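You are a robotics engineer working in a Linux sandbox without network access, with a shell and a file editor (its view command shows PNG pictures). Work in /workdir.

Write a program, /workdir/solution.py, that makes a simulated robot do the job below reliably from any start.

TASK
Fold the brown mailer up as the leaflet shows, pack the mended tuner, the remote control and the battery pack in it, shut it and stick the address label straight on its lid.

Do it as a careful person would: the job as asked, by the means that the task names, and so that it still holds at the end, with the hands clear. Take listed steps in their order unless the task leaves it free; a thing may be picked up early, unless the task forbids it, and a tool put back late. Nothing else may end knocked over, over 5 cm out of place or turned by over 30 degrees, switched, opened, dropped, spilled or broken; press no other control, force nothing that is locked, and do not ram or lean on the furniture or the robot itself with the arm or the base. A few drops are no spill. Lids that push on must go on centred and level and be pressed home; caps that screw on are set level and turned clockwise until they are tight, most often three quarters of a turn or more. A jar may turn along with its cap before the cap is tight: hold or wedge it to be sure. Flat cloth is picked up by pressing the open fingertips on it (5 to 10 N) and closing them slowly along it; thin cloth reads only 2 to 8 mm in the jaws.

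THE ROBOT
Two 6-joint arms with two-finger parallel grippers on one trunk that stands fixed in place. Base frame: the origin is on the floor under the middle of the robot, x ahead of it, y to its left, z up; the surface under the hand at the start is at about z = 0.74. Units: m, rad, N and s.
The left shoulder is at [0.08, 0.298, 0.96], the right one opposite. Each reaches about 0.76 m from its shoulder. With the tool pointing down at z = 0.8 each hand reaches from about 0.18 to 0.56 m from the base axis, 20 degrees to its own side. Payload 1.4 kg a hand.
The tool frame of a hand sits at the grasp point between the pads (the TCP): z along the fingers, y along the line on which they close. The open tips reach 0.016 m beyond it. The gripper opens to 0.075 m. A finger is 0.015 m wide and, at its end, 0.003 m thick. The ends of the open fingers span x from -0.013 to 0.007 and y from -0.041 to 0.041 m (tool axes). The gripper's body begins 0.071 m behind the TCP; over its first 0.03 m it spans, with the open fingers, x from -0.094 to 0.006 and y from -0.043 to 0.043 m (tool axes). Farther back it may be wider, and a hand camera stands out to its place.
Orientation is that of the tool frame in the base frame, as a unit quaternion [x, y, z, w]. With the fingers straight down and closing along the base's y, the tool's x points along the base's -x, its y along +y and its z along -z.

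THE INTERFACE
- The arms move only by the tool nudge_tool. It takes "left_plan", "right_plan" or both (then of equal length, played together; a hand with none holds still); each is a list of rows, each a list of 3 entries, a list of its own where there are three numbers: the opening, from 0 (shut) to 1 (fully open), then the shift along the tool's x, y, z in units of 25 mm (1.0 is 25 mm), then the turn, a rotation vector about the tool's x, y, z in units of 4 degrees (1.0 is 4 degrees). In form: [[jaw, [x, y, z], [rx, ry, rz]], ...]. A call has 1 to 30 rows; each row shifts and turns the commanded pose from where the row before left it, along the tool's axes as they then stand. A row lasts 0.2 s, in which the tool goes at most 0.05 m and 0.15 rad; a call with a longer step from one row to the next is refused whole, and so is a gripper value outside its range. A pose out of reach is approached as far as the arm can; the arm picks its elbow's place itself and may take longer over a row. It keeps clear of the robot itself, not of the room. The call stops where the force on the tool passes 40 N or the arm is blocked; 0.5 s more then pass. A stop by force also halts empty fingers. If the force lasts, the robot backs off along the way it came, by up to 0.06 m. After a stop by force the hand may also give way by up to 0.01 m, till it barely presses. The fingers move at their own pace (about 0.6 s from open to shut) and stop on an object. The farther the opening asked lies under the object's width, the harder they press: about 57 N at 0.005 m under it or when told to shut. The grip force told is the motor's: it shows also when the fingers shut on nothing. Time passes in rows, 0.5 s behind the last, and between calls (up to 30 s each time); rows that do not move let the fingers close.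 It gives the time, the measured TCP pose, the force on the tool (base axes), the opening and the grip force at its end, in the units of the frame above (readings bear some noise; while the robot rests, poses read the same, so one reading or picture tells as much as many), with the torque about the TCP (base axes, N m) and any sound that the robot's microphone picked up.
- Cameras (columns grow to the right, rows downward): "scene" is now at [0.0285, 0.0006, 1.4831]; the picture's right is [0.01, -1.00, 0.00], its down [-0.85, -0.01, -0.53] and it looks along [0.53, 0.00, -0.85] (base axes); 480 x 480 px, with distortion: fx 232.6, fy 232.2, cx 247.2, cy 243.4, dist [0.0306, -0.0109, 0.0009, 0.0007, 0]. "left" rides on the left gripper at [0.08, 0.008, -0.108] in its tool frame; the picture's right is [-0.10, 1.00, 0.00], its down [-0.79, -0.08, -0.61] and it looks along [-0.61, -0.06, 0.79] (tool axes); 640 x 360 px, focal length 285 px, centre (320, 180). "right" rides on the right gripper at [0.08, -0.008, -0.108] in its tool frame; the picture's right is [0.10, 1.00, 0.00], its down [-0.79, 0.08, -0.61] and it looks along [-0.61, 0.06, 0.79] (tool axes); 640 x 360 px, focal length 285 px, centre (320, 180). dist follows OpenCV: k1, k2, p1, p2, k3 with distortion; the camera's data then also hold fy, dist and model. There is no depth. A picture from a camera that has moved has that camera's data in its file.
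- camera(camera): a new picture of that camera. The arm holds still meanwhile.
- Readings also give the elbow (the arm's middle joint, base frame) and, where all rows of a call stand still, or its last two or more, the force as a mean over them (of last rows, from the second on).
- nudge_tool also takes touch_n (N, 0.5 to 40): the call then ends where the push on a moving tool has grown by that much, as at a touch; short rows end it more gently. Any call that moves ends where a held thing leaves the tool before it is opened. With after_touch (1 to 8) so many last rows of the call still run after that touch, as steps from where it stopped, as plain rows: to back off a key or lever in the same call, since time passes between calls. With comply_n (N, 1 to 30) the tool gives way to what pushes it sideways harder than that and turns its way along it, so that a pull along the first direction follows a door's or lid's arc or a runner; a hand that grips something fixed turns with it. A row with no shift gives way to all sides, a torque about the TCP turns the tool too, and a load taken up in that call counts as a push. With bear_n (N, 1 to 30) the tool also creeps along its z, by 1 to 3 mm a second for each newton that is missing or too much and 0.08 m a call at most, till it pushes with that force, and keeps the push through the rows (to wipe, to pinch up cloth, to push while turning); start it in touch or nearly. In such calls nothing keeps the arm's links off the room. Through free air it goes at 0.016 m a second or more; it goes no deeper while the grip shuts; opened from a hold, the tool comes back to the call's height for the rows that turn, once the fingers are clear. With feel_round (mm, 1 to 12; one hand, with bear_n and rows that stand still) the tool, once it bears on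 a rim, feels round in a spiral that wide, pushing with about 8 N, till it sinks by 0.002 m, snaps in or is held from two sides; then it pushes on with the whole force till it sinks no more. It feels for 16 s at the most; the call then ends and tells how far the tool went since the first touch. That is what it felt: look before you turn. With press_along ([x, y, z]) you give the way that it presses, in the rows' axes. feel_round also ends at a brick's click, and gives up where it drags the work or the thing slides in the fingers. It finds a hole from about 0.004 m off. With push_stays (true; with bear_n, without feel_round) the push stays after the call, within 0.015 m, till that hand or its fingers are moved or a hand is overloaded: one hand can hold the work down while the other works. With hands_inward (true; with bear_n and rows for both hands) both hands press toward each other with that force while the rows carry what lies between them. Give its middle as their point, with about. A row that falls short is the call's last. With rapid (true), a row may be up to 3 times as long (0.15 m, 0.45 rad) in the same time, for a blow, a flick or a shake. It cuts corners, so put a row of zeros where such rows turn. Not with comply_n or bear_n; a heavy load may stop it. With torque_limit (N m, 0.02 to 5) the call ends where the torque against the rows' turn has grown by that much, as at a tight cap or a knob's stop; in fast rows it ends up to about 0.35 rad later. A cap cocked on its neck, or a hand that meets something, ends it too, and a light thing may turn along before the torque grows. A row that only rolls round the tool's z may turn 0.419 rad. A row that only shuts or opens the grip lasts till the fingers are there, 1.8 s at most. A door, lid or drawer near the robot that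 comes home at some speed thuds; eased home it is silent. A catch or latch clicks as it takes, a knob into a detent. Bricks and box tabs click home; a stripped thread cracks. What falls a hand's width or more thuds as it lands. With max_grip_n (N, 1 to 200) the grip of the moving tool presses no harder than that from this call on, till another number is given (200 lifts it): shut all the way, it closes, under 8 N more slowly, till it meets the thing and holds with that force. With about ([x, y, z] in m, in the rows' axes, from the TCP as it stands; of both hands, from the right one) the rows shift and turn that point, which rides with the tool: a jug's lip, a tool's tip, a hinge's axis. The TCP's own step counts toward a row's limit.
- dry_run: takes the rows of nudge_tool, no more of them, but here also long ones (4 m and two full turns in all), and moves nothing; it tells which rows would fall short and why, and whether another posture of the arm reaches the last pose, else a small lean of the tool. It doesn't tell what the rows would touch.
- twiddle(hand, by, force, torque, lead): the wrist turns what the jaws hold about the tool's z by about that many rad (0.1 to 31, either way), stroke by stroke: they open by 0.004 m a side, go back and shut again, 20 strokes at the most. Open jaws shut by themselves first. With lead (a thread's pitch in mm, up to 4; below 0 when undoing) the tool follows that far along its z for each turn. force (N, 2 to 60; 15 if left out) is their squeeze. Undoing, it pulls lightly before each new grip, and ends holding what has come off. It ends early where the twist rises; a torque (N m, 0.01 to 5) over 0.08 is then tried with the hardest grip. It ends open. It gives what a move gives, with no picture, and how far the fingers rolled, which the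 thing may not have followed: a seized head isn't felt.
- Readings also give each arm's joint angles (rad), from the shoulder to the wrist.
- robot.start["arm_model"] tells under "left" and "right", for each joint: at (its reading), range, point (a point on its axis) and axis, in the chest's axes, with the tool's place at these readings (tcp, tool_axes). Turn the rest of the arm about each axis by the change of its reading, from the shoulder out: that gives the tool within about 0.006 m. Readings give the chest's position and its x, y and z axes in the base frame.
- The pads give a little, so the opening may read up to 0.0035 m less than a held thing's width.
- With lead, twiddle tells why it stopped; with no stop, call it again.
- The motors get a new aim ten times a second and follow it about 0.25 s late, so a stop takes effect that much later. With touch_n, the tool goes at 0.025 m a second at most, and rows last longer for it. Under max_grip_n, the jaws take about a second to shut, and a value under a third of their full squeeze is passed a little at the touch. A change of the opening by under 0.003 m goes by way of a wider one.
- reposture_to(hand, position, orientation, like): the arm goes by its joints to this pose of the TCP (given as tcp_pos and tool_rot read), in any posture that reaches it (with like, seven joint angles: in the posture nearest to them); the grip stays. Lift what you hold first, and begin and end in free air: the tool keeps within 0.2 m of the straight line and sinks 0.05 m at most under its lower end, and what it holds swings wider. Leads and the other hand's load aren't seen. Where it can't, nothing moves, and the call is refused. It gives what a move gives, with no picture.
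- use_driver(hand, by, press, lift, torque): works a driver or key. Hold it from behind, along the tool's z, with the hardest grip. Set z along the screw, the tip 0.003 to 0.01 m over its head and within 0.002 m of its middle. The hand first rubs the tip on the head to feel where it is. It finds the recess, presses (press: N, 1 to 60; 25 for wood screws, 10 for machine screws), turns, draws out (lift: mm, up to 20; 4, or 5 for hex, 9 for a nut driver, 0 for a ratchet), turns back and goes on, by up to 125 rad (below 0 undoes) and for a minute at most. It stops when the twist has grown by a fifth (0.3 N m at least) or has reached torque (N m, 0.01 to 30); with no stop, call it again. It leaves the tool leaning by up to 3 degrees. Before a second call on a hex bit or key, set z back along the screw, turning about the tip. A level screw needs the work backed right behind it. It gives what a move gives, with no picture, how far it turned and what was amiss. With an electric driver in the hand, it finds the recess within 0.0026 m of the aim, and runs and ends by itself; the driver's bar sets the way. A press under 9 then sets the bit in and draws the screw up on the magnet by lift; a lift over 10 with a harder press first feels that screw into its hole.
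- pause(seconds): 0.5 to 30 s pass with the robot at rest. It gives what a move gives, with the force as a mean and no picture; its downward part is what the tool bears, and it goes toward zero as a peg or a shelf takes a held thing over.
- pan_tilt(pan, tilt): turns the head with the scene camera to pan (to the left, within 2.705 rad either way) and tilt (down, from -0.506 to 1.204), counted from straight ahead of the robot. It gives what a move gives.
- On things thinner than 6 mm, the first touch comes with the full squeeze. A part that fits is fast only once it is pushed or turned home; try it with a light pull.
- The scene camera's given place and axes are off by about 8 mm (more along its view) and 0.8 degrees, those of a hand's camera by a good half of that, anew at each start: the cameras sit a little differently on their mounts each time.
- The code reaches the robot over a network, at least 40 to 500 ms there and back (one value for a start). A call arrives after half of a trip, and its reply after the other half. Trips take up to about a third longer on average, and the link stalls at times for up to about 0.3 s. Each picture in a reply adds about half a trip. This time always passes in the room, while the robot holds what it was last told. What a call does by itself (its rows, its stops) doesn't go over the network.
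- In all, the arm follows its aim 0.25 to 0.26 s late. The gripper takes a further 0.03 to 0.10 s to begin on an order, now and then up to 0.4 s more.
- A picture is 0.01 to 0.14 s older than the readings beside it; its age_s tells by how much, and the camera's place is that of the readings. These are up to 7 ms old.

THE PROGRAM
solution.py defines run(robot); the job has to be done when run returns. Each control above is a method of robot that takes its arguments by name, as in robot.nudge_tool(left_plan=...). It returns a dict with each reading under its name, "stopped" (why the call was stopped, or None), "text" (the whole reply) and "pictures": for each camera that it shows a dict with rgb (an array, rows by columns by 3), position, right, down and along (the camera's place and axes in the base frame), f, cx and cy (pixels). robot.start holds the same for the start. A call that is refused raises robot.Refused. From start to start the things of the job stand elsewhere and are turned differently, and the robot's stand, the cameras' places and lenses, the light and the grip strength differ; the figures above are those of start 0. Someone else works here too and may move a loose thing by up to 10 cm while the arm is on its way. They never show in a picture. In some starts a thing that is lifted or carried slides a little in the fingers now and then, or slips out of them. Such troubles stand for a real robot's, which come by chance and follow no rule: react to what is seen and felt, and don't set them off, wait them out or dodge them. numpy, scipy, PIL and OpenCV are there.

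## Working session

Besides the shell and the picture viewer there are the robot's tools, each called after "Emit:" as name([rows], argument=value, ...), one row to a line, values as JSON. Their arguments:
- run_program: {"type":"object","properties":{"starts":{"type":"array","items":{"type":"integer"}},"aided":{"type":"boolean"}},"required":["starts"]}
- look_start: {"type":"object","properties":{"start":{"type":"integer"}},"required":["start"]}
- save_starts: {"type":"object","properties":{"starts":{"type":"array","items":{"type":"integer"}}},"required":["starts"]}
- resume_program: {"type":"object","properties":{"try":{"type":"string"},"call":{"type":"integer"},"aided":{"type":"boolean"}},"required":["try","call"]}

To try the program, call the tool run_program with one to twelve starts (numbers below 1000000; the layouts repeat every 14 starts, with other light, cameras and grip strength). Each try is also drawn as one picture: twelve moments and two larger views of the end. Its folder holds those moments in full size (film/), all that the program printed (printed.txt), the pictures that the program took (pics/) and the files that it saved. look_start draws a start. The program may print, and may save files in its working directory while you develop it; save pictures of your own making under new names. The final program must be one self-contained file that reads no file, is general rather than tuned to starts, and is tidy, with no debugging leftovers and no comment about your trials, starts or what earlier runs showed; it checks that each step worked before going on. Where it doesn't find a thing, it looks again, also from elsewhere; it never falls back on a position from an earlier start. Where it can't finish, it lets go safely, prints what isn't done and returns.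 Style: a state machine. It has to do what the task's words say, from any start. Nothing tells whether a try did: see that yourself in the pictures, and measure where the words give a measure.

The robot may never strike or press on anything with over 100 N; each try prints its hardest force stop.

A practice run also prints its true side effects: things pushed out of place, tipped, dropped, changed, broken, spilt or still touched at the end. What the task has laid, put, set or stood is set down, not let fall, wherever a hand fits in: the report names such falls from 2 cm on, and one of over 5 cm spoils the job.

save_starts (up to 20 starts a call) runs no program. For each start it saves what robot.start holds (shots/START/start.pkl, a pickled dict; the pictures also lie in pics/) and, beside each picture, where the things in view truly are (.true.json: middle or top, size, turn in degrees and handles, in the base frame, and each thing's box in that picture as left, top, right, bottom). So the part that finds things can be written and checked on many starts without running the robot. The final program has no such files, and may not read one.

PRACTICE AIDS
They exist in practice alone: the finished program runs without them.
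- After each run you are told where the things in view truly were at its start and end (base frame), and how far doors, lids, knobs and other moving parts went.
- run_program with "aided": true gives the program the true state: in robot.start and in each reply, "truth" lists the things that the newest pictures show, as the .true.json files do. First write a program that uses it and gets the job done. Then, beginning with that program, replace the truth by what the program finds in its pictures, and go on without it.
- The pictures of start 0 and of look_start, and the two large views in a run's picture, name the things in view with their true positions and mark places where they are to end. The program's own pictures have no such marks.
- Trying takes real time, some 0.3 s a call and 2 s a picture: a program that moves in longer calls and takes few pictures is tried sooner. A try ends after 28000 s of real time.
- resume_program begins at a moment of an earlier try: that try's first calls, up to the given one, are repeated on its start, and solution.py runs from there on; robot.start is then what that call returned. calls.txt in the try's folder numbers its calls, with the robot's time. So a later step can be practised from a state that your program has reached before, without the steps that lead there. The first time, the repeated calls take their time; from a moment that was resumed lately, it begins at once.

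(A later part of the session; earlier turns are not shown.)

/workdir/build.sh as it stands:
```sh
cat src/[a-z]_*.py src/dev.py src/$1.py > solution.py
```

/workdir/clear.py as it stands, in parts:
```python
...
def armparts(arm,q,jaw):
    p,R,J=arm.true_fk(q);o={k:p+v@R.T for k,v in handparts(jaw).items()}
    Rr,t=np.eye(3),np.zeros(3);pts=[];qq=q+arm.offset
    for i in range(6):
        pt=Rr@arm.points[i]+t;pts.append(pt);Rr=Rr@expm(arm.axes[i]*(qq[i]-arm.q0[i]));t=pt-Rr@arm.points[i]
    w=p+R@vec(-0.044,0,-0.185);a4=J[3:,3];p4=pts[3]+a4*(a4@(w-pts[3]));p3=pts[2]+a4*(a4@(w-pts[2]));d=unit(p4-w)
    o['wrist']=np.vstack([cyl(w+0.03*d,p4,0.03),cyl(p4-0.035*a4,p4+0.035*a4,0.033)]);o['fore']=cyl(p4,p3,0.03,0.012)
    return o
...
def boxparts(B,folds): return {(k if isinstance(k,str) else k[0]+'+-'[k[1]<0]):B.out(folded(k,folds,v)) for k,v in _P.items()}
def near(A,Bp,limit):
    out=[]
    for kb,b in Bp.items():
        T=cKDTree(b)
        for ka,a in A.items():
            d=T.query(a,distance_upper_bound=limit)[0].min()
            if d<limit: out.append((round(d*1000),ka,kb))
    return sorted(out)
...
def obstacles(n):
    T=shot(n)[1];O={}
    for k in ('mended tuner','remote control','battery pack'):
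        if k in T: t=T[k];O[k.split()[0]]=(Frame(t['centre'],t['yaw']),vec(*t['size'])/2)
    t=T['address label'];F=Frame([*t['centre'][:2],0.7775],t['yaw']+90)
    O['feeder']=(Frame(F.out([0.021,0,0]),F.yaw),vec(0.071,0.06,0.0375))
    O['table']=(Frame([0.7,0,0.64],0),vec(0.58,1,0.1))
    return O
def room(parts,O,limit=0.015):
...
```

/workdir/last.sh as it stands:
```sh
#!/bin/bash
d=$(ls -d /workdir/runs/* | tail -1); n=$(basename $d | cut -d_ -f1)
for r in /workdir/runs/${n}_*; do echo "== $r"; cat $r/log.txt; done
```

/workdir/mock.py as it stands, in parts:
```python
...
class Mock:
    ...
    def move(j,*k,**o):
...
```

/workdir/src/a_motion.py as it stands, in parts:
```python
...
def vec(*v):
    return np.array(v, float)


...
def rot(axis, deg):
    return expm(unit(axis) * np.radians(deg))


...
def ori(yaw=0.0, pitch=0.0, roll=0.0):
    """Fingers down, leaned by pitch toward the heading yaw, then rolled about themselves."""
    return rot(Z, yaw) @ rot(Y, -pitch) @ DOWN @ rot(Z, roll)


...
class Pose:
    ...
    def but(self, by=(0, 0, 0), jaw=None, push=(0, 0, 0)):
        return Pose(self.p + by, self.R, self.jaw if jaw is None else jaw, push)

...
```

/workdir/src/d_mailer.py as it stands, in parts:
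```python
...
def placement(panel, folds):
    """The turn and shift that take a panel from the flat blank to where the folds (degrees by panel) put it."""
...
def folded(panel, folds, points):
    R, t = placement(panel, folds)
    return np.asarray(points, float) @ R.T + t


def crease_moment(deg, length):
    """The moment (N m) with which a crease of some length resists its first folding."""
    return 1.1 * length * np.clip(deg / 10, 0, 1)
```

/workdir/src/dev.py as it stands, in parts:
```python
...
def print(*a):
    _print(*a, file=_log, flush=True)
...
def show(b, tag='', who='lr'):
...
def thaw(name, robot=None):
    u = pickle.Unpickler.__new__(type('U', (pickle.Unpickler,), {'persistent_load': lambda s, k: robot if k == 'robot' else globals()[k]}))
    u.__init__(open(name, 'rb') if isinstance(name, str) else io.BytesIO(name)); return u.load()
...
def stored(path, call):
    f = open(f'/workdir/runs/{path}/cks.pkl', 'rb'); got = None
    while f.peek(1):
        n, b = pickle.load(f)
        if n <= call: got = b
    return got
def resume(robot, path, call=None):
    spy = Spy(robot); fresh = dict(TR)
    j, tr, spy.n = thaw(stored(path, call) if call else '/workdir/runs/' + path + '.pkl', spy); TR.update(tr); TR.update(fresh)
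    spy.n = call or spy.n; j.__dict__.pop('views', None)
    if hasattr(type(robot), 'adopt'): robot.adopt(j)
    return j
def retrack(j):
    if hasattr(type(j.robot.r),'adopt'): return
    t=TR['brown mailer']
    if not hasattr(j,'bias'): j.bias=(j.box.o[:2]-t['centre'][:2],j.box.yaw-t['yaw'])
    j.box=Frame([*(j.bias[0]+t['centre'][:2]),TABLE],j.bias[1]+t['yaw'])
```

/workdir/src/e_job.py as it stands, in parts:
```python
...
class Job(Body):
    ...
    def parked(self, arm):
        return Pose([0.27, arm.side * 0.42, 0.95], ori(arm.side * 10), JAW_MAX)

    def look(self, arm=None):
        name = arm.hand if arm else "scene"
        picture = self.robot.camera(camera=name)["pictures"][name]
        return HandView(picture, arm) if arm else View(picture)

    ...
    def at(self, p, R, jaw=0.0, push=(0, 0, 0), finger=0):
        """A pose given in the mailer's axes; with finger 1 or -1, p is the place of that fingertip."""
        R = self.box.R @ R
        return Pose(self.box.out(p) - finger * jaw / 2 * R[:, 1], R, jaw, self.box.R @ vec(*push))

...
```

View /workdir/runs/055_start12/film.png

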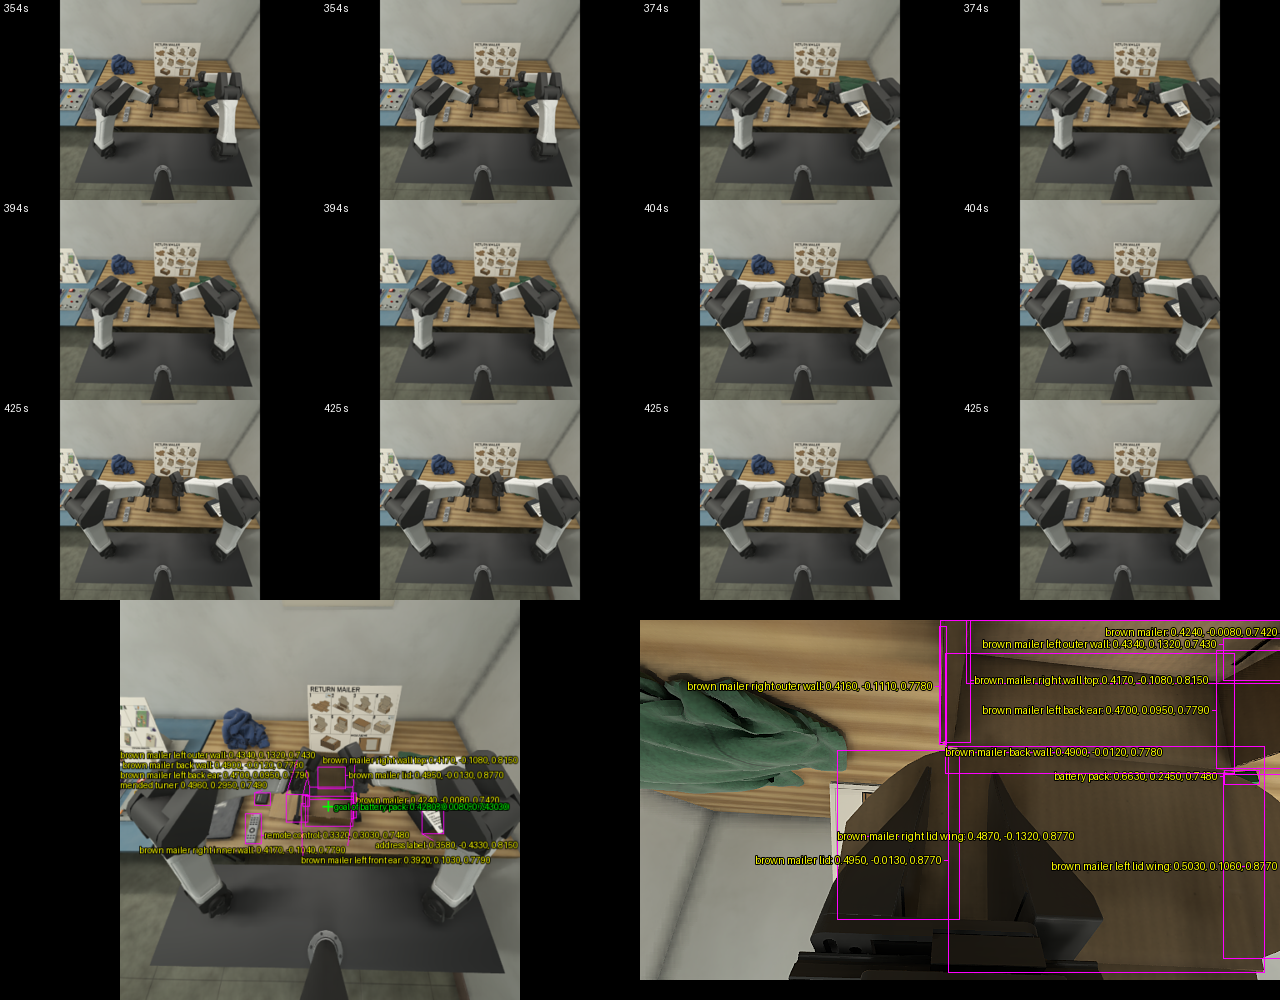

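```bash
cd /workdir && cat > src/f_sides.py <<'EOF'


def sideways(s, lean, pitch):
    """Fingers pitched forward and leaned so that they point in from the side s."""
    return rot(X, -s * lean) @ ori(0, pitch)


def astride(j, arm, down=0.0, lean=0.0, jaw=0.0, up=0.0):
    s = arm.side
    R = rot(X, -s * 1.15 * lean) @ ori(0, 38)
    return j.at(vec(0.014, s * 0.103, 0) + rot(X, -s * lean) @ vec(0, -s * 0.003, 0.012) - up * R[:, 2], R, jaw, (0, 0, -down))


def ear(j, A, t, ph, r=0.044, load=1.0, wall=90):
    s = A.side
    name = 'front' if t < 0 else 'back'
    Rp, sh = placement((name + ' ear', s), {name: wall, (name + ' ear', s): ph})
    p = Rp @ vec(t * (0.1 if t < 0 else 0.09), s * (0.1005 + r), -0.005) + sh
    Rt = ori(-s * np.interp(ph, (90, 165), (80, 100)), 48) if t < 0 else sideways(s, np.interp(ph, (0, 90, 115, 150), (62, 68, 68, 50)), np.interp(ph, (30, 110, 150), (0, 30, 50)))
    return j.at(p, Rt, 0, load * crease_moment(max(ph, 0), 0.067) / r * Rp[:, 2])


def roll(j, s, al, be, a, b, push=(0, -2, -2), top=95):
    f = {('outer', s): al, ('top', s): min(be, top), ('inner', s): max(be - top, 0)}
    Lp = folded(('inner', s), f, (-0.01, s * (0.1833 + b), -0.0015))
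    Tp = folded(('outer', s), f, (-0.01, s * (0.1766 - a), 0))
    d = Tp - Lp
    lean = np.degrees(np.arctan2(-d[2], s * d[1]))
    return j.at((Lp + Tp) / 2, sideways(s, lean, 22), np.linalg.norm(d), vec(*push) * (1, s, 1))


def single(j, s, al, lean, r):
    f = {('outer', s): al}
    return j.at(folded(('outer', s), f, (-0.01, s * (0.103 + r), -0.004)), sideways(s, lean, 22), 0, 0.14 / r * placement(('outer', s), f)[0][:, 2])
EOF
cat > src/exp35.py <<'EOF'
def run(robot):
    j=resume(robot,'055_start12',179)
    A,H=j.left,j.right;retrack(j);s=1
    j.move({H:astride(j,H,12),A:A.goal.but(jaw=0.03)},rest=4,max_grip_n=200);show(j,'open')
    j.move({A:astride(j,A,jaw=0.03,up=0.095)},speed=0.1)
    j.move({A:j.at((-0.02,s*0.19,0.085),sideways(s,45,20))},{A:j.at((0.0,s*0.19,0.05),sideways(s,60,15))},{A:ear(j,A,1,40,0.06,0)},speed=0.15);retrack(j);show(j,'ready')
    j.move(*[{A:ear(j,A,1,ph)} for ph in (60,90,115,135,150,170)],speed=0.06);show(j,'back ear')
    j.move(*[{A:ear(j,A,1,ph,load=l)} for ph,l in ((150,0.6),(120,0.3),(90,0),(60,0))],{A:j.at((0,s*0.15,0.04),sideways(s,55,15))},{A:ear(j,A,-1,40,load=0)});retrack(j);show(j,'ready')
    j.move(*[{A:ear(j,A,-1,ph)} for ph in (60,90,115,135,150,170)],speed=0.06);show(j,'front ear')
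    j.move(*[{A:ear(j,A,-1,ph,load=l)} for ph,l in ((150,0.6),(120,0.3),(90,0),(60,0))],{A:j.at((0,s*0.16,0.08),sideways(s,40,15))},{A:j.at((0.03,s*0.266,0.1),sideways(s,28,20))});retrack(j);show(j,'done')
    j.move({H:astride(j,H,9,14)},speed=0.05);show(j,'leaned')
    j.move({A:j.at((0.03,s*0.266,0.055),sideways(s,28,20))},speed=0.05);j.move({A:j.at((0.02,s*0.225,0.05),sideways(s,40,22))},speed=0.05);show(j,'under')
    j.move({H:astride(j,H,9,10),A:j.at((0.0,s*0.185,0.042),sideways(s,58,22))},speed=0.05);show(j,'10')
    j.move({H:astride(j,H,14),A:single(j,s,42,68,0.065)},speed=0.05);retrack(j);show(j,'42')
    j.move({A:single(j,s,58,68,0.06)},{A:single(j,s,75,70,0.056)},speed=0.05);show(j,'75')
    j.move({A:roll(j,s,90,40,0.02,0.036)},speed=0.04);show(j,'40');retrack(j)
    for k in ((90,70,0.02,0.042),(90,95,0.022,0.045),(90,120,0.026,0.048),(90,150,0.035,0.048),(90,180,0.045,0.045)):
        j.move({A:roll(j,s,*k)},speed=0.04,max_grip_n=40);show(j,f'{k[:2]} w{A.width}')
    j.move({A:A.goal.but(jaw=0)},rest=3);show(j,f'shut {A.width}')
    j.move({A:A.goal.but(jaw=0.03)},rest=3,max_grip_n=200);retrack(j)
    j.move({A:astride(j,A,jaw=0.03,up=0.015)},speed=0.05)
    for d in (4,10,18):
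        j.move({A:astride(j,A,d,jaw=0.03)},speed=0.025);show(j,f'{d}')
    j.move({a:astride(j,a,jaw=0.035) for a in (A,H)},rest=3)
    j.move({a:astride(j,a,jaw=0.035,up=0.11) for a in (A,H)},speed=0.08);j.look();show(j,'off')
EOF
bash build.sh exp35 && python3 mock.py 12
```

```text
time 76 calls 29
#183 14s back ear <- room 12 plate table l 7/18
#185 22s ready <- room 13 cam table l 1/29
```

Emit:
resume_program(try="055_start12", call=179, aided=true)

```text
start 12: the program ran to its end; ended at 461 s after 28 calls; force stops 1, the hardest at 40 N; side effects: parcel right roll is still touched; parcel left side is still touched; picture: runs/056_start12/film.png
truly, at the start (base frame, m): brown mailer middle [0.362, -0.005, 0.741], turned -93.0 degrees; mended tuner middle [0.496, 0.295, 0.749], turned -1.0 degrees; brown mailer inside top [0.366, -0.006, 0.743], turned -93.0 degrees; remote control middle [0.332, 0.303, 0.748], turned -89.0 degrees; battery pack middle [0.663, 0.245, 0.748], turned -66.0 degrees; address label middle [0.358, -0.433, 0.815], turned -68.0 degrees; brown mailer left inner wall middle [0.374, 0.213, 0.741], turned to 0.0 degrees (shut 90.0, open 0.0); brown mailer left wall top middle [0.372, 0.174, 0.741], turned to 0.0 degrees (shut 90.0, open 0.0); brown mailer right outer wall middle [0.354, -0.145, 0.741], turned to 0.0 degrees (shut 90.0, open 0.0); brown mailer right front ear middle [0.256, -0.129, 0.741], turned to -0.0 degrees (shut 90.0, open 0.0); brown mailer left outer wall middle [0.37, 0.134, 0.741], turned to 0.0 degrees (shut 90.0, open 0.0); brown mailer right wall top middle [0.352, -0.185, 0.741], turned to 0.0 degrees (shut 90.0, open 0.0); brown mailer front wall middle [0.262, 0.0,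 0.741], turned to 0.0 degrees (shut 90.0, open 0.0); brown mailer left front ear middle [0.27, 0.129, 0.741], turned to -0.0 degrees (shut 90.0, open 0.0); brown mailer right inner wall middle [0.35, -0.224, 0.741], turned to 0.0 degrees (shut 90.0, open 0.0); brown mailer right back ear middle [0.454, -0.14, 0.741], turned to 0.0 degrees (shut 90.0, open 0.0)
truly, at the end (base frame, m): brown mailer middle [0.413, -0.028, 0.742], turned -102.0 degrees; mended tuner middle [0.496, 0.295, 0.749], turned -1.0 degrees; brown mailer inside top [0.417, -0.029, 0.743], turned -102.0 degrees; remote control middle [0.332, 0.303, 0.748], turned -89.0 degrees; battery pack middle [0.663, 0.245, 0.748], turned -66.0 degrees; brown mailer right inner wall middle [0.393, -0.123, 0.778], turned to 87.6 degrees (shut 90.0, open 0.0); brown mailer right outer wall middle [0.392, -0.13, 0.778], turned to 89.9 degrees (shut 90.0, open 0.0); brown mailer right wall top middle [0.393, -0.126, 0.814], turned to 91.9 degrees (shut 90.0, open 0.0); brown mailer left outer wall middle [0.434, 0.073, 0.779], turned to 90.3 degrees (shut 90.0, open 0.0); brown mailer right front ear middle [0.355, -0.118, 0.779], turned to 90.0 degrees (shut 90.0, open 0.0); brown mailer left back ear middle [0.468, 0.061, 0.779], turned to 91.5 degrees (shut 90.0, open 0.0); brown mailer left front ear middle [0.395, 0.077, 0.78], turned to 90.2 degrees (shut 90.0, open 0.0); brown mailer left wall top middle [0.433, 0.071, 0.819], turned to 17.0 degrees (shut 90.0, open 0.0); brown mailer back wall middle [0.477, -0.042, 0.779], turned to 87.7 degrees (shut 90.0, open 0.0); brown mailer left inner wall middle [0.431, 0.059, 0.856], turned to 0.6 degrees (shut 90.0, open 0.0); brown mailer right lid wing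 middle [0.455, -0.159, 0.877], turned to -1.3 degrees (shut 90.0, open 0.0)
truly, parts that move: brown mailer left inner wall turns from 90 (shut) to 0 (open) degrees: 0 at the start, -0.4 to 11.3 on the way, 0.6 at the end; brown mailer left wall top turns from 90 (shut) to 0 (open) degrees: 0 at the start, -0.3 to 36 on the way, 17 at the end; brown mailer right outer wall turns from 90 (shut) to 0 (open) degrees: 0 at the start, 0 to 90.3 on the way, 89.9 at the end; brown mailer right front ear turns from 90 (shut) to 0 (open) degrees: -0 at the start, -0 to 90 on the way, 90 at the end; brown mailer left outer wall turns from 90 (shut) to 0 (open) degrees: 0 at the start, 0 to 90.9 on the way, 90.3 at the end; brown mailer right wall top turns from 90 (shut) to 0 (open) degrees: 0 at the start, 0 to 92.5 on the way, 91.9 at the end; brown mailer front wall turns from 90 (shut) to 0 (open) degrees: 0 at the start, 0 to 89 on the way, 84.9 at the end; brown mailer left front ear turns from 90 (shut) to 0 (open) degrees: -0 at the start, -0 to 142.6 on the way, 90.2 at the end
```

```bash
cd /workdir && bash last.sh | cut -c1-250
```

```text
== /workdir/runs/056_start12
#180 398s open: box(428,-4,749) y-6 t7 F=89 B=89 lfe=84 rfe=90 lbe=83 lo=3 ro=90 rt=92 ri=88 | l(13,86,16)e(-0,4,4)r(0,0,0)F(-2,1,-1) r(17,-103,18)e(3,-3,6)r(1,1,-0)F(5,1,14)
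#182 404s ready: box(427,-3,749) y-6 t7 B=89 lfe=73 rfe=90 lbe=78 lo=3 ro=90 rt=92 ri=88 rw=-2 | l(21,153,24)e(-4,-1,-4)r(0,1,-0)F(-3,-2,0) r(20,-100,18)e(2,-2,6)r(1,0,-0)F(5,-1,14)
#183 409s back ear: box(428,-5,749) y-7 t7 B=89 lfe=99 rfe=90 lbe=172 lo=2 ro=90 rt=92 ri=88 lw=-4 rw=-2 | l(57,62,32)e(7,3,4)r(-0,-1,1)F(-5,3,4) r(20,-101,19)e(3,-4,7)r(1,0,-1)F(3,-1,16)
#185 416s ready: box(426,-3,749) y-6 t7 B=89 lfe=73 rfe=90 lbe=90 lo=2 ro=90 rt=92 ri=88 rw=-2 | l(-40,138,37)e(-1,-0,-1)r(-0,0,-0)F(4,1,-1) r(19,-100,18)e(1,-2,6)r(0,0,-1)F(4,-0,15)
   !! the left forearm leant on something, up to 9 N
#186 419s front ear: box(428,-6,749) y-8 t7 F=85 B=88 lfe=143 rfe=90 lbe=90 lo=2 ro=90 rt=92 ri=88 rw=-1 | l(-40,68,46)e(10,10,8)r(0,-1,2)F(3,1,-1) r(19,-103,19)e(1,-6,7)r(1,1,-2)F(5,-0,17)
   !! the left forearm leant on something, up to 7 N
#188 426s done: box(426,-5,749) y-7 t6 F=85 B=88 rfe=90 ro=90 rt=92 ri=88 lw=3 rw=-1 | l(22,272,96)e(-3,3,-4)r(0,1,0)F(-5,-2,-0) r(20,-100,18)e(-0,-5,6)r(0,1,-2)F(3,1,14)
#189 428s leaned: box(428,-14,776) y-9 t17 F=85 B=88 rfe=90 lo=2 ro=90 rt=92 ri=88 rw=-1 | l(23,270,97)e(-2,2,-3)r(0,0,0)F(-4,-1,-0) r(17,-107,19)e(3,-4,7)r(-0,-0,-1)F(4,-0,13)
#191 432s under: box(428,-14,777) y-10 t17 F=85 B=88 rfe=90 lo=2 ro=90 rt=92 ri=88 rw=-1 | l(19,227,48)e(-1,2,-2)r(0,0,0)F(4,2,-2) r(17,-107,19)e(3,-4,6)r(0,0,-1)F(2,-0,11)
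#192 434s 10: box(426,-10,767) y-9 t12 F=85 B=88 lfe=77 rfe=90 lo=8 lt=4 li=4 ro=90 rt=92 ri=88 rw=-1 | l(2,190,40)e(2,5,-2)r(1,-0,1)F(0,2,2) r(18,-106,18)e(4,-4,6)r(-0,1,-1)F(0,-5,21)
#193 436s 42: box(426,-7,747) y-9 t5 B=88 lfe=80 rfe=90 lbe=90 lo=38 lt=2 li=2 ro=90 rt=92 ri=88 rw=-1 | l(-10,165,49)e(6,8,8)r(-1,-1,1)F(0,6,3) r(19,-100,16)e(2,-3,4)r(0,2,-1)F(1,-5,23)
#194 437s 75: box(426,-8,747) y-9 t5 B=88 lfe=88 rfe=90 lbe=90 lo=77 ro=90 rt=92 ri=88 lw=3 | l(-14,120,59)e(-4,-3,5)r(-2,0,-2)F(-0,3,1) r(20,-101,16)e(2,-3,4)r(-0,2,-1)F(2,-5,23)
#195 439s 40: box(429,-11,748) y-11 t5 B=88 lfe=92 rfe=90 lbe=96 lo=90 lt=3 ro=90 rt=92 ri=88 lw=3 | l(-9,116,55)e(1,25,-27)r(4,4,5)F(2,10,-6) r(20,-103,16)e(3,-5,4)r(-0,2,-2)F(1,-5,25)
#196 442s (90, 70) w0.0603: box(432,-15,747) y-13 t5 B=88 lfe=98 rfe=90 lbe=111 lo=91 lt=2 ro=90 rt=92 ri=88 lw=3 | l(-3,124,63)e(7,43,-12)r(6,1,5)F(-2,14,1) r(20,-103,16)e(3,-10,4)r(-1,2,-4)F(2,-4,25)
#197 444s (90, 95) w0.0563: box(432,-18,747) y-14 t5 B=88 lfe=98 rfe=90 lbe=112 lo=91 lt=4 li=3 ro=90 rt=92 ri=88 lw=1 | l(0,124,73)e(10,46,10)r(6,-1,5)F(-7,15,13) r(19,-106,15)e(2,-12,3)r(-1,2,-4)F(4,-4,25)
#198 446s (90, 120) w0.0497: box(432,-19,746) y-14 t4 B=88 lfe=98 rfe=90 lbe=112 lo=91 lt=15 li=9 ro=90 rt=92 ri=88 lw=1 | l(3,120,82)e(13,41,31)r(6,-2,3)F(-9,13,19) r(20,-106,15)e(3,-13,3)r(-1,2,-4)F(5,-2,23)
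   !! the left forearm leant on something, up to 14 N
#199 447s (90, 150) w0.0343: box(437,-26,745) y-18 t3 B=88 lfe=95 rfe=90 lbe=105 lo=91 lt=20 li=11 ro=90 rt=92 ri=88 lw=1 | l(30,106,80)e(40,19,42)r(-2,-6,2)F(-6,11,7) r(18,-114,12)e(1,-20,-0)r(-0,4,-8)F(7,-3,26)
   !! the left forearm leant on something, up to 13 N
#200 448s (90, 180) w0.0103: box(431,-21,745) y-14 t3 B=88 lfe=94 rfe=90 lbe=101 lo=91 lt=24 li=6 ro=90 rt=92 ri=88 lw=1 | l(16,105,57)e(26,6,28)r(1,-6,1)F(3,3,8) r(18,-109,13)e(1,-16,1)r(-1,4,-5)F(5,-3,23)
#201 450s shut 0.0: box(429,-19,745) y-13 t3 B=88 lfe=90 rfe=90 lbe=92 lo=90 lt=24 li=10 ro=90 rt=92 ri=88 lw=1 | l(10,105,54)e(20,6,24)r(0,-5,1)F(2,0,2) r(18,-107,13)e(2,-13,1)r(-1,4,-3)F(3,-4,23)
#204 455s 4: box(429,-20,744) y-14 t3 B=88 lfe=98 rfe=90 lbe=113 lo=91 lt=36 li=2 ro=90 rt=92 ri=88 lw=1 | l(31,136,42)e(17,36,30)r(5,-3,4)F(-12,11,24) r(20,-101,13)e(1,-16,1)r(-1,4,-4)F(8,-3,24)
#205 457s 10: box(429,-21,744) y-14 t3 B=88 lfe=98 rfe=90 lbe=113 lo=91 lt=36 li=2 ro=90 rt=92 ri=88 lw=1 | l(30,136,37)e(16,36,25)r(5,-2,4)F(-4,10,26) r(19,-101,12)e(1,-16,0)r(-1,4,-4)F(7,-3,25)
#206 459s 18: box(429,-21,744) y-14 t2 B=88 lfe=98 rfe=90 lbe=113 lo=91 lt=36 li=2 ro=90 rt=92 ri=88 lw=1 | l(24,137,30)e(10,37,18)r(4,-1,4)F(-4,11,32) r(19,-101,12)e(1,-16,0)r(-1,4,-4)F(8,-3,25)
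   !! stopped in row 4 (left hand): the force on the tool passed its limit at 40 N (the readings are from after the stop); the commanded pose is now the measured one
#207 461s HALT: box(413,-28,742) y-12 t0 B=88 lfe=90 rfe=90 lbe=92 lo=90 lt=17 li=1 ro=90 rt=92 ri=88 rw=-1 | l(2,135,5)e(-12,35,-7)r(4,3,3)F(-2,1,4) r(12,-108,15)e(-2,-8,3)r(-3,2,3)F(-2,-1,3)
```

```bash
cd /workdir && ls runs/056_start12/film && cat runs/056_start12/printed.txt | tail -5; cat runs/052_start12/log.txt | grep -v '^#' | head; cat > /tmp/c.py <<'EOF'
import sys;sys.path.insert(0,'/workdir')
from clear import *
class Rb: pass
for call,f in ((186,{('front ear',1):143,('back ear',1):90}),(183,{('front ear',1):99,('back ear',1):172}),(199,{('front ear',1):90,('back ear',1):90,('outer',1):90,('top',1):20,('inner',1):11})):
    j,tr,n=thaw(stored('056_start12',call),Rb())
    f.update({'front':88,'back':89,('outer',-1):90,('top',-1):90,('inner',-1):90,('front ear',-1):90,('back ear',-1):90})
    P=[armparts(a,a.q,a.width) for a in j.arms.values()]
    print(call,near(P[0],boxparts(j.box,f),0.02),near(*P,0.05),room(P[0],obstacles(12),0.04))
EOF
python3 /tmp/c.py
```

```text
00_384s.png
01_384s.png
02_409s.png
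03_409s.png
04_409s.png
05_432s.png
06_432s.png
07_455s.png
08_455s.png
09_455s.png
10_461s.png
11_461s.png
   !! miss right 0.0026 [-0.1041  1.4754  0.6214  1.1669  0.4259 -0.1723]
186 [(0, 'f+', 'front ear+'), (0, 'f-', 'front ear+'), (16, 'f-', 'front')] [] []
183 [(0, 'f-', 'back ear+'), (1, 'f+', 'back ear+'), (1, 'f-', 'wing+'), (2, 'f+', 'front ear+'), (2, 'f-', 'front ear+'), (2, 'plate', 'front ear+'), (5, 'cam', 'front'), (5, 'cam', 'front ear+'), (5, 'f+', 'back'), (5, 'f-', 'back'), (10, 'f+', 'wing+'), (10, 'plate', 'wing+'), (13, 'f-', 'lid'), (19, 'f+', 'lid')] [] [(12, 'cam', 'table'), (25, 'plate', 'table')]
199 [(0, 'f+', 'wing+'), (0, 'f-', 'inner+'), (0, 'f-', 'lid'), (1, 'plate', 'inner+'), (1, 'plate', 'lid'), (1, 'plate', 'tuck'), (2, 'plate', 'wing+'), (12, 'f-', 'wing+'), (13, 'f-', 'back ear+'), (13, 'f-', 'top+'), (15, 'f-', 'outer+'), (16, 'f-', 'tuck'), (19, 'f+', 'lid'), (20, 'f+', 'outer+'), (20, 'f+', 'top+')] [] []
```

```bash
cd /workdir && cat >> src/f_sides.py <<'EOF'


def by_wall(j, arm, down=0.0, lean=0.0, jaw=0.0, up=0.0, along=0.0):
    s = arm.side
    R = rot(X, -s * 1.1 * lean) @ ori(0, 38)
    return j.at(vec(0.01, s * 0.104, 0) + rot(X, -s * lean) @ vec(0, -s * 0.0045, 0.028) - up * R[:, 2], R, jaw, (0, -s * along, -down))


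def lead(j, s, al, be, b, lean, jaw, force=0.0, gap=0.0, top=95):
    f = {('outer', s): al, ('top', s): min(be, top), ('inner', s): max(be - top, 0)}
    R, t = placement(('inner', s), f)
    return j.at(R @ vec(-0.012, s * (0.1833 + b), -0.002 - gap) + t, sideways(s, lean, 24), jaw, force * R[:, 2], -s)
EOF
cat > src/exp36.py <<'EOF'
def run(robot):
    j=resume(robot,'055_start12',180)
    A,H=j.left,j.right;retrack(j);s=1
    j.move({H:by_wall(j,H,jaw=0.03)},speed=0.06)
    j.move({H:by_wall(j,H)},rest=3,max_grip_n=200)
    j.move({H:by_wall(j,H,12),A:A.goal.but(jaw=0.03)},rest=3);show(j,'open')
    j.move({A:astride(j,A,jaw=0.03,up=0.095)},speed=0.1)
    j.move({A:j.at((-0.02,s*0.19,0.085),sideways(s,45,20))},{A:j.at((0.0,s*0.19,0.05),sideways(s,60,15))},{A:ear(j,A,1,40,0.06,0)},speed=0.15);retrack(j);show(j,'ready')
    j.move(*[{A:ear(j,A,1,ph)} for ph in (60,90,115,135,150,170)],speed=0.06);show(j,'back ear')
    j.move(*[{A:ear(j,A,1,ph,load=l)} for ph,l in ((150,0.6),(120,0.3),(90,0),(60,0))],{A:j.at((0,s*0.15,0.04),sideways(s,55,15))},{A:ear(j,A,-1,40,load=0)});retrack(j);show(j,'ready')
    j.move(*[{A:ear(j,A,-1,ph)} for ph in (60,90,115,135,150,165,178)],speed=0.06);show(j,'front ear')
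    j.move(*[{A:ear(j,A,-1,ph,load=l)} for ph,l in ((150,0.6),(120,0.3),(90,0),(60,0))],{A:j.at((0,s*0.16,0.08),sideways(s,40,15))},{A:j.at((0.03,s*0.266,0.1),sideways(s,28,20))});retrack(j);show(j,'done')
    j.move({H:by_wall(j,H,4,14)},speed=0.05);show(j,'leaned')
    j.move({A:j.at((0.03,s*0.266,0.055),sideways(s,28,20))},{A:j.at((0.02,s*0.225,0.05),sideways(s,40,22))},speed=0.05)
    j.move({H:by_wall(j,H,4,10),A:j.at((0.0,s*0.185,0.042),sideways(s,58,22))},speed=0.05)
    j.move({H:by_wall(j,H,12),A:single(j,s,42,68,0.065)},speed=0.05);retrack(j);show(j,'42')
    j.move({A:single(j,s,58,68,0.06)},{A:single(j,s,75,70,0.056)},{A:single(j,s,88,70,0.056)},speed=0.05);show(j,'88')
    j.move({A:single(j,s,55,70,0.06).but()},{A:lead(j,s,52,0,0.035,72,0.06)},speed=0.06,rest=2);show(j,'slid');retrack(j)
    j.move(*[{A:lead(j,s,*k)} for k in ((70,0,0.036,72,0.06,1),(90,0,0.036,72,0.06,2),(90,35,0.038,68,0.06,3))],speed=0.05);show(j,'35')
    j.move({A:lead(j,s,90,70,0.042,45,0.06,3)},speed=0.05);show(j,'70')
    for k in ((90,95,0.022,0.045),(90,120,0.026,0.048),(90,150,0.035,0.048),(90,180,0.045,0.045)):
        j.move({A:roll(j,s,*k,push=(0,0,-2))},speed=0.04,max_grip_n=40);show(j,f'{k[:2]} w{A.width}')
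    j.move({A:A.goal.but(jaw=0)},rest=3);show(j,f'shut {A.width}')
    if A.width<0.007 and not hasattr(robot,'adopt'): return
    j.move({A:A.goal.but(jaw=0.03)},rest=3,max_grip_n=200);retrack(j)
    j.move({A:astride(j,A,jaw=0.03,up=0.015)},speed=0.05)
    for d in (4,10,18):
        j.move({A:astride(j,A,d,jaw=0.03)},speed=0.025);show(j,f'{d}')
    j.move({A:astride(j,A,jaw=0.035),H:by_wall(j,H,jaw=0.035)},rest=3)
    j.move({a:astride(j,a,jaw=0.035,up=0.11) for a in (A,H)},speed=0.08);j.look();show(j,'off')
EOF
bash build.sh exp36 && python3 mock.py 12
```

```text
time 83 calls 31
#186 18s back ear <- room 12 plate table l 7/18
#188 26s ready <- room 13 cam table l 1/29
```

Emit:
resume_program(try="055_start12", call=180, aided=true)

```text
start 12: the program ran to its end; ended at 474 s after 32 calls; force stops 0; side effects: parcel left side is still touched; parcel left inner is still touched; picture: runs/057_start12/film.png
truly, at the start (base frame, m): brown mailer middle [0.362, -0.005, 0.741], turned -93.0 degrees; mended tuner middle [0.496, 0.295, 0.749], turned -1.0 degrees; brown mailer inside top [0.366, -0.006, 0.743], turned -93.0 degrees; remote control middle [0.332, 0.303, 0.748], turned -89.0 degrees; battery pack middle [0.663, 0.245, 0.748], turned -66.0 degrees; address label middle [0.358, -0.433, 0.815], turned -68.0 degrees; brown mailer left inner wall middle [0.374, 0.213, 0.741], turned to 0.0 degrees (shut 90.0, open 0.0); brown mailer left wall top middle [0.372, 0.174, 0.741], turned to 0.0 degrees (shut 90.0, open 0.0); brown mailer right outer wall middle [0.354, -0.145, 0.741], turned to 0.0 degrees (shut 90.0, open 0.0); brown mailer right front ear middle [0.256, -0.129, 0.741], turned to -0.0 degrees (shut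 90.0, open 0.0); brown mailer left outer wall middle [0.37, 0.134, 0.741], turned to 0.0 degrees (shut 90.0, open 0.0); brown mailer right wall top middle [0.352, -0.185, 0.741], turned to 0.0 degrees (shut 90.0, open 0.0); brown mailer front wall middle [0.262, 0.0, 0.741], turned to 0.0 degrees (shut 90.0, open 0.0); brown mailer left front ear middle [0.27, 0.129, 0.741], turned to -0.0 degrees (shut 90.0, open 0.0); brown mailer right inner wall middle [0.35, -0.224, 0.741], turned to 0.0 degrees (shut 90.0, open 0.0); brown mailer right back ear middle [0.454, -0.14, 0.741], turned to 0.0 degrees (shut 90.0, open 0.0)
truly, at the end (base frame, m): brown mailer middle [0.376, 0.024, 0.775], turned -86.0 degrees; mended tuner middle [0.496, 0.295, 0.749], turned -1.0 degrees; brown mailer inside top [0.38, 0.024, 0.777], turned -86.0 degrees; remote control middle [0.332, 0.303, 0.748], turned -89.0 degrees; battery pack middle [0.663, 0.245, 0.748], turned -66.0 degrees; address label middle [0.358, -0.433, 0.815], turned -68.0 degrees; brown mailer left outer wall middle [0.369, 0.11, 0.844], turned to 88.0 degrees (shut 90.0, open 0.0); brown mailer left inner wall middle [0.371, 0.086, 0.844], turned to 80.2 degrees (shut 90.0, open 0.0); brown mailer left front ear middle [0.331, 0.103, 0.844], turned to 89.3 degrees (shut 90.0, open 0.0); brown mailer left wall top middle [0.37, 0.096, 0.879], turned to 71.0 degrees (shut 90.0, open 0.0); brown mailer right wall top middle [0.385, -0.094, 0.811], turned to 91.5 degrees (shut 90.0, open 0.0); brown mailer right front ear middle [0.346, -0.086, 0.778], turned to 89.5 degrees (shut 90.0, open 0.0); brown mailer right inner wall middle [0.384, -0.079, 0.778], turned to 87.9 degrees (shut 90.0, open 0.0); brown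 mailer right outer wall middle [0.384, -0.086, 0.776], turned to 89.6 degrees (shut 90.0, open 0.0); brown mailer right lid wing middle [0.452, -0.128, 0.864], turned to -1.4 degrees (shut 90.0, open 0.0); brown mailer front wall middle [0.31, 0.007, 0.809], turned to 84.8 degrees (shut 90.0, open 0.0)
truly, parts that move: brown mailer left inner wall turns from 90 (shut) to 0 (open) degrees: 0 at the start, -0.4 to 111.2 on the way, 80.2 at the end; brown mailer left wall top turns from 90 (shut) to 0 (open) degrees: 0 at the start, -0.2 to 94.5 on the way, 71 at the end; brown mailer right outer wall turns from 90 (shut) to 0 (open) degrees: 0 at the start, 0 to 90.3 on the way, 89.6 at the end; brown mailer right front ear turns from 90 (shut) to 0 (open) degrees: -0 at the start, -0 to 90 on the way, 89.5 at the end; brown mailer left outer wall turns from 90 (shut) to 0 (open) degrees: 0 at the start, 0 to 90.4 on the way, 88 at the end; brown mailer right wall top turns from 90 (shut) to 0 (open) degrees: 0 at the start, 0 to 93.2 on the way, 91.5 at the end; brown mailer front wall turns from 90 (shut) to 0 (open) degrees: 0 at the start, 0 to 88.8 on the way, 84.8 at the end; brown mailer left front ear turns from 90 (shut) to 0 (open) degrees: -0 at the start, -0 to 172 on the way, 89.3 at the end
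```

```bash
cd /workdir && bash last.sh | cut -c1-250
```

```text
== /workdir/runs/057_start12
#183 404s open: box(426,-2,742) y-5 t0 F=88 B=89 lfe=83 rfe=90 lo=4 ro=90 rt=92 ri=88 lw=1 rw=-2 | l(16,89,15)e(2,6,3)r(0,0,1)F(-2,1,-1) r(5,-101,23)e(-5,-2,-5)r(-0,1,0)F(2,1,14)
#185 410s ready: box(426,-2,742) y-4 t0 F=88 B=89 lfe=73 rfe=90 lo=4 ro=90 rt=92 ri=88 lw=1 | l(28,151,23)e(-3,-0,-4)r(0,1,-0)F(-4,-3,2) r(6,-100,23)e(-5,-1,-5)r(-0,1,0)F(2,2,15)
#186 414s back ear: box(426,-2,742) y-4 t0 F=87 B=89 lfe=102 rfe=90 lo=4 ro=90 rt=92 ri=88 lw=1 rw=-2 | l(55,61,30)e(6,2,3)r(-0,-1,1)F(-3,2,4) r(6,-101,23)e(-5,-1,-5)r(-0,1,0)F(1,1,14)
#188 422s ready: box(426,-2,742) y-4 t0 F=86 B=89 lfe=73 rfe=90 lo=4 ro=90 rt=92 ri=88 rw=-1 | l(-42,139,37)e(-1,0,-0)r(-0,0,0)F(4,2,-1) r(6,-101,23)e(-5,-1,-5)r(-0,1,0)F(2,1,14)
#189 425s front ear: box(426,-2,741) y-4 t0 F=85 B=89 Lid=1 lfe=172 rfe=90 lo=4 ro=90 rt=92 ri=88 rw=-1 | l(-58,59,35)e(-2,2,-3)r(0,1,0)F(5,1,-1) r(7,-101,23)e(-4,-1,-5)r(-0,1,0)F(0,1,14)
#191 432s done: box(426,-2,741) y-4 t0 F=85 B=89 Lid=1 rfe=90 ro=90 rt=92 ri=88 lw=1 rw=-1 | l(28,267,96)e(-2,1,-4)r(0,1,-0)F(-4,-2,0) r(6,-101,23)e(-5,-2,-5)r(-0,1,0)F(1,1,14)
#192 434s leaned: box(423,-7,767) y-4 t15 F=85 B=89 Lid=1 rfe=90 lo=4 ro=90 rt=92 ri=88 rw=-1 | l(30,267,97)e(0,1,-3)r(0,0,0)F(-3,-2,0) r(7,-107,26)e(-3,-1,-2)r(-1,-0,1)F(3,2,0)
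#195 440s 42: box(422,-7,741) y-3 t0 F=85 B=89 lfe=90 rfe=90 lo=38 lt=1 li=1 ro=90 rt=93 ri=88 rw=-1 | l(1,166,44)e(5,6,3)r(-0,-1,1)F(1,4,3) r(8,-100,23)e(-3,-6,-5)r(-2,1,0)F(-4,-5,13)
#196 443s 88: box(422,-7,741) y-2 t0 F=85 B=89 lfe=90 rfe=90 lo=87 ro=90 rt=93 ri=87 lw=1 | l(-11,110,60)e(-1,-1,3)r(-0,-0,-0)F(2,1,-3) r(8,-101,23)e(-4,-6,-5)r(-2,1,0)F(-3,-5,13)
#197 445s slid: box(423,-7,741) y-3 t0 F=85 B=89 lfe=90 rfe=90 lo=54 ro=90 rt=93 ri=87 rw=-1 | l(-9,186,61)e(3,0,-1)r(1,-0,0)F(1,-2,-3) r(9,-100,23)e(-3,-6,-5)r(-2,1,0)F(-3,-4,13)
#198 448s 35: box(423,-7,741) y-3 t0 F=85 B=89 lfe=90 rfe=90 lo=90 lt=20 li=13 ro=90 rt=93 ri=87 lw=1 | l(-14,95,84)e(-2,3,-2)r(0,1,0)F(1,5,-1) r(8,-100,24)e(-3,-6,-4)r(-2,1,0)F(-1,-4,13)
#199 450s 70: box(423,-7,741) y-3 t0 F=85 B=89 lfe=90 rfe=90 lo=90 lt=62 li=12 ro=90 rt=93 ri=87 lw=1 | l(-15,84,69)e(-3,4,-5)r(1,1,1)F(-1,2,-1) r(7,-99,24)e(-3,-5,-4)r(-2,1,1)F(-3,-4,14)
#200 453s (90, 95) w0.0574: box(423,-7,741) y-3 t0 F=85 B=89 lfe=90 rfe=90 lo=90 lt=92 li=10 ro=90 rt=93 ri=87 lw=1 | l(-13,81,58)e(-3,3,-5)r(1,1,0)F(-4,2,2) r(7,-100,23)e(-3,-5,-5)r(-2,1,0)F(-2,-4,12)
#201 455s (90, 120) w0.0515: box(423,-7,741) y-3 t0 F=85 B=89 lfe=90 rfe=90 lo=90 lt=94 li=27 ro=90 rt=93 ri=87 lw=1 | l(-11,79,50)e(-1,-0,-1)r(-0,0,-0)F(-3,2,3) r(7,-100,23)e(-4,-6,-5)r(-2,1,0)F(-3,-5,13)
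#202 457s (90, 150) w0.0352: box(423,-7,741) y-3 t0 F=85 B=89 lfe=90 rfe=90 lo=90 lt=94 li=62 ro=90 rt=93 ri=87 rw=-1 | l(-11,91,36)e(-1,4,-1)r(1,0,1)F(-3,4,3) r(7,-100,23)e(-4,-5,-5)r(-2,1,0)F(-3,-4,13)
#203 458s (90, 180) w0.0123: box(423,-7,741) y-3 t0 F=85 B=89 lfe=90 rfe=90 lo=90 lt=69 li=106 ro=90 rt=93 ri=87 lw=1 | l(-11,97,36)e(-1,-2,6)r(-1,0,1)F(1,-2,5) r(7,-100,23)e(-4,-5,-5)r(-2,1,0)F(-3,-3,12)
#204 459s shut 0.0088: box(423,-7,741) y-3 t0 F=85 B=89 lfe=90 rfe=90 lo=90 lt=69 li=111 ro=90 rt=93 ri=87 lw=1 | l(-11,97,36)e(-1,-2,6)r(-1,0,1)F(2,1,2) r(7,-100,23)e(-4,-5,-5)r(-2,1,0)F(-2,-3,13)
#207 464s 4: box(423,-7,741) y-3 t0 F=85 B=89 lfe=90 rfe=90 lo=89 lt=87 li=79 ro=90 rt=93 ri=87 rw=-1 | l(3,93,15)e(-11,-7,3)r(-0,2,-2)F(-10,2,16) r(8,-99,24)e(-3,-5,-4)r(-2,1,0)F(-0,-3,12)
#208 466s 10: box(423,-7,741) y-3 t0 F=85 B=89 lfe=90 rfe=90 lo=89 lt=87 li=79 ro=90 rt=93 ri=87 rw=-1 | l(1,93,14)e(-13,-7,2)r(-0,3,-2)F(-3,-1,23) r(7,-100,23)e(-4,-5,-5)r(-2,1,0)F(-2,-4,14)
#209 469s 18: box(423,-7,741) y-3 t0 F=85 B=89 lfe=90 rfe=90 lo=89 lt=88 li=78 ro=90 rt=93 ri=87 rw=-1 | l(-6,96,6)e(-20,-4,-6)r(-0,4,-3)F(-2,1,28) r(7,-100,23)e(-4,-5,-5)r(-2,1,0)F(-3,-3,14)
#212 474s off: box(376,24,775) y4 t19 F=85 lfe=89 rfe=90 lo=88 lt=71 li=80 ro=90 rt=92 ri=88 rw=-1 | l(-56,102,96)e(-2,2,-2)r(0,1,0)F(3,-2,-2) r(-54,-100,98)e(-1,-0,-1)r(-0,0,-0)F(3,2,-1)
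```

```bash
cd /workdir && cat > src/exp37.py <<'EOF'
def run(robot):
    j=resume(robot,'057_start12',204)
    A,H=j.left,j.right;retrack(j);s=1
    j.move({A:A.goal.but(jaw=0.011)},rest=3,max_grip_n=200);show(j,f'loose {A.width}')
    j.move({A:astride(j,A,jaw=0.011,up=0.02).but(0.012*j.box.R[:,0])},speed=0.05);show(j,'slid')
    for d in (0,4,10):
        j.move({A:astride(j,A,jaw=0.011).but(0.012*j.box.R[:,0],push=-d*Z)},speed=0.025);show(j,f'{d}')
    j.move({A:A.goal.but(jaw=0,push=-10*Z)},rest=3);show(j,f'shut {A.width}')
    j.move({A:astride(j,A,jaw=0.035,up=0.02),H:by_wall(j,H,jaw=0.035)},rest=3);show(j,'open')
    j.move({a:j.at((0.0,a.side*0.1,0.1),ori(0,38),0.035) for a in (A,H)},speed=0.08);j.look();show(j,'off')
    j.move({a:j.parked(a) for a in (A,H)},speed=0.2);j.look();show(j,'off')
EOF
bash build.sh exp37 && python3 mock.py 12
```

```text
time 20 calls 9
```

Emit:
resume_program(try="057_start12", call=204, aided=true)

```text
start 12: the program ran to its end; ended at 477 s after 11 calls; force stops 0; side effects: none; picture: runs/058_start12/film.png
truly, at the start (base frame, m): brown mailer middle [0.362, -0.005, 0.741], turned -93.0 degrees; mended tuner middle [0.496, 0.295, 0.749], turned -1.0 degrees; brown mailer inside top [0.366, -0.006, 0.743], turned -93.0 degrees; remote control middle [0.332, 0.303, 0.748], turned -89.0 degrees; battery pack middle [0.663, 0.245, 0.748], turned -66.0 degrees; address label middle [0.358, -0.433, 0.815], turned -68.0 degrees; brown mailer left inner wall middle [0.374, 0.213, 0.741], turned to 0.0 degrees (shut 90.0, open 0.0); brown mailer left wall top middle [0.372, 0.174, 0.741], turned to 0.0 degrees (shut 90.0, open 0.0); brown mailer right outer wall middle [0.354, -0.145, 0.741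], turned to 0.0 degrees (shut 90.0, open 0.0); brown mailer right front ear middle [0.256, -0.129, 0.741], turned to -0.0 degrees (shut 90.0, open 0.0); brown mailer left outer wall middle [0.37, 0.134, 0.741], turned to 0.0 degrees (shut 90.0, open 0.0); brown mailer right wall top middle [0.352, -0.185, 0.741], turned to 0.0 degrees (shut 90.0, open 0.0); brown mailer front wall middle [0.262, 0.0, 0.741], turned to 0.0 degrees (shut 90.0, open 0.0); brown mailer left front ear middle [0.27, 0.129, 0.741], turned to -0.0 degrees (shut 90.0, open 0.0); brown mailer right inner wall middle [0.35, -0.224, 0.741], turned to 0.0 degrees (shut 90.0, open 0.0); brown mailer right back ear middle [0.454, -0.14, 0.741], turned to 0.0 degrees (shut 90.0, open 0.0)
truly, at the end (base frame, m): brown mailer middle [0.417, -0.003, 0.741], turned -96.0 degrees; mended tuner middle [0.496, 0.295, 0.749], turned -1.0 degrees; brown mailer inside top [0.421, -0.003, 0.743], turned -96.0 degrees; remote control middle [0.332, 0.303, 0.748], turned -89.0 degrees; battery pack middle [0.663, 0.245, 0.748], turned -66.0 degrees; address label middle [0.358, -0.433, 0.815], turned -68.0 degrees; label feeder middle [0.388, -0.421, 0.777], turned -68.0 degrees; folded grey t-shirt middle [0.458, 0.511, 0.769], turned -89.0 degrees; folded grey t-shirt middle [0.475, 0.516, 0.749], turned -91.0 degrees; brown mailer right lid wing middle [0.47, -0.129, 0.877], turned to -1.3 degrees (shut 90.0, open 0.0); brown mailer right wall top middle [0.406, -0.102, 0.814], turned to 90.8 degrees (shut 90.0, open 0.0); brown mailer right front ear middle [0.367, -0.098, 0.779], turned to 89.5 degrees (shut 90.0, open 0.0); brown mailer left front ear middle [0.39, 0.101, 0.779], turned to 89.5 degrees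 (shut 90.0, open 0.0); brown mailer right outer wall middle [0.405, -0.106, 0.778], turned to 89.6 degrees (shut 90.0, open 0.0); brown mailer left wall top middle [0.428, 0.097, 0.815], turned to 82.2 degrees (shut 90.0, open 0.0); brown mailer right inner wall middle [0.406, -0.099, 0.778], turned to 88.6 degrees (shut 90.0, open 0.0)
truly, parts that move: brown mailer left inner wall turns from 90 (shut) to 0 (open) degrees: 0 at the start, -0.4 to 111.2 on the way, 97.2 at the end; brown mailer left wall top turns from 90 (shut) to 0 (open) degrees: 0 at the start, -0.2 to 94.5 on the way, 82.2 at the end; brown mailer right outer wall turns from 90 (shut) to 0 (open) degrees: 0 at the start, 0 to 90.3 on the way, 89.6 at the end; brown mailer right front ear turns from 90 (shut) to 0 (open) degrees: -0 at the start, -0 to 90 on the way, 89.5 at the end; brown mailer left outer wall turns from 90 (shut) to 0 (open) degrees: 0 at the start, 0 to 90.4 on the way, 89.6 at the end; brown mailer right wall top turns from 90 (shut) to 0 (open) degrees: 0 at the start, 0 to 93.1 on the way, 90.8 at the end; brown mailer front wall turns from 90 (shut) to 0 (open) degrees: 0 at the start, 0 to 88.8 on the way, 84.7 at the end; brown mailer left front ear turns from 90 (shut) to 0 (open) degrees: -0 at the start, -0 to 172 on the way, 89.5 at the end
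```

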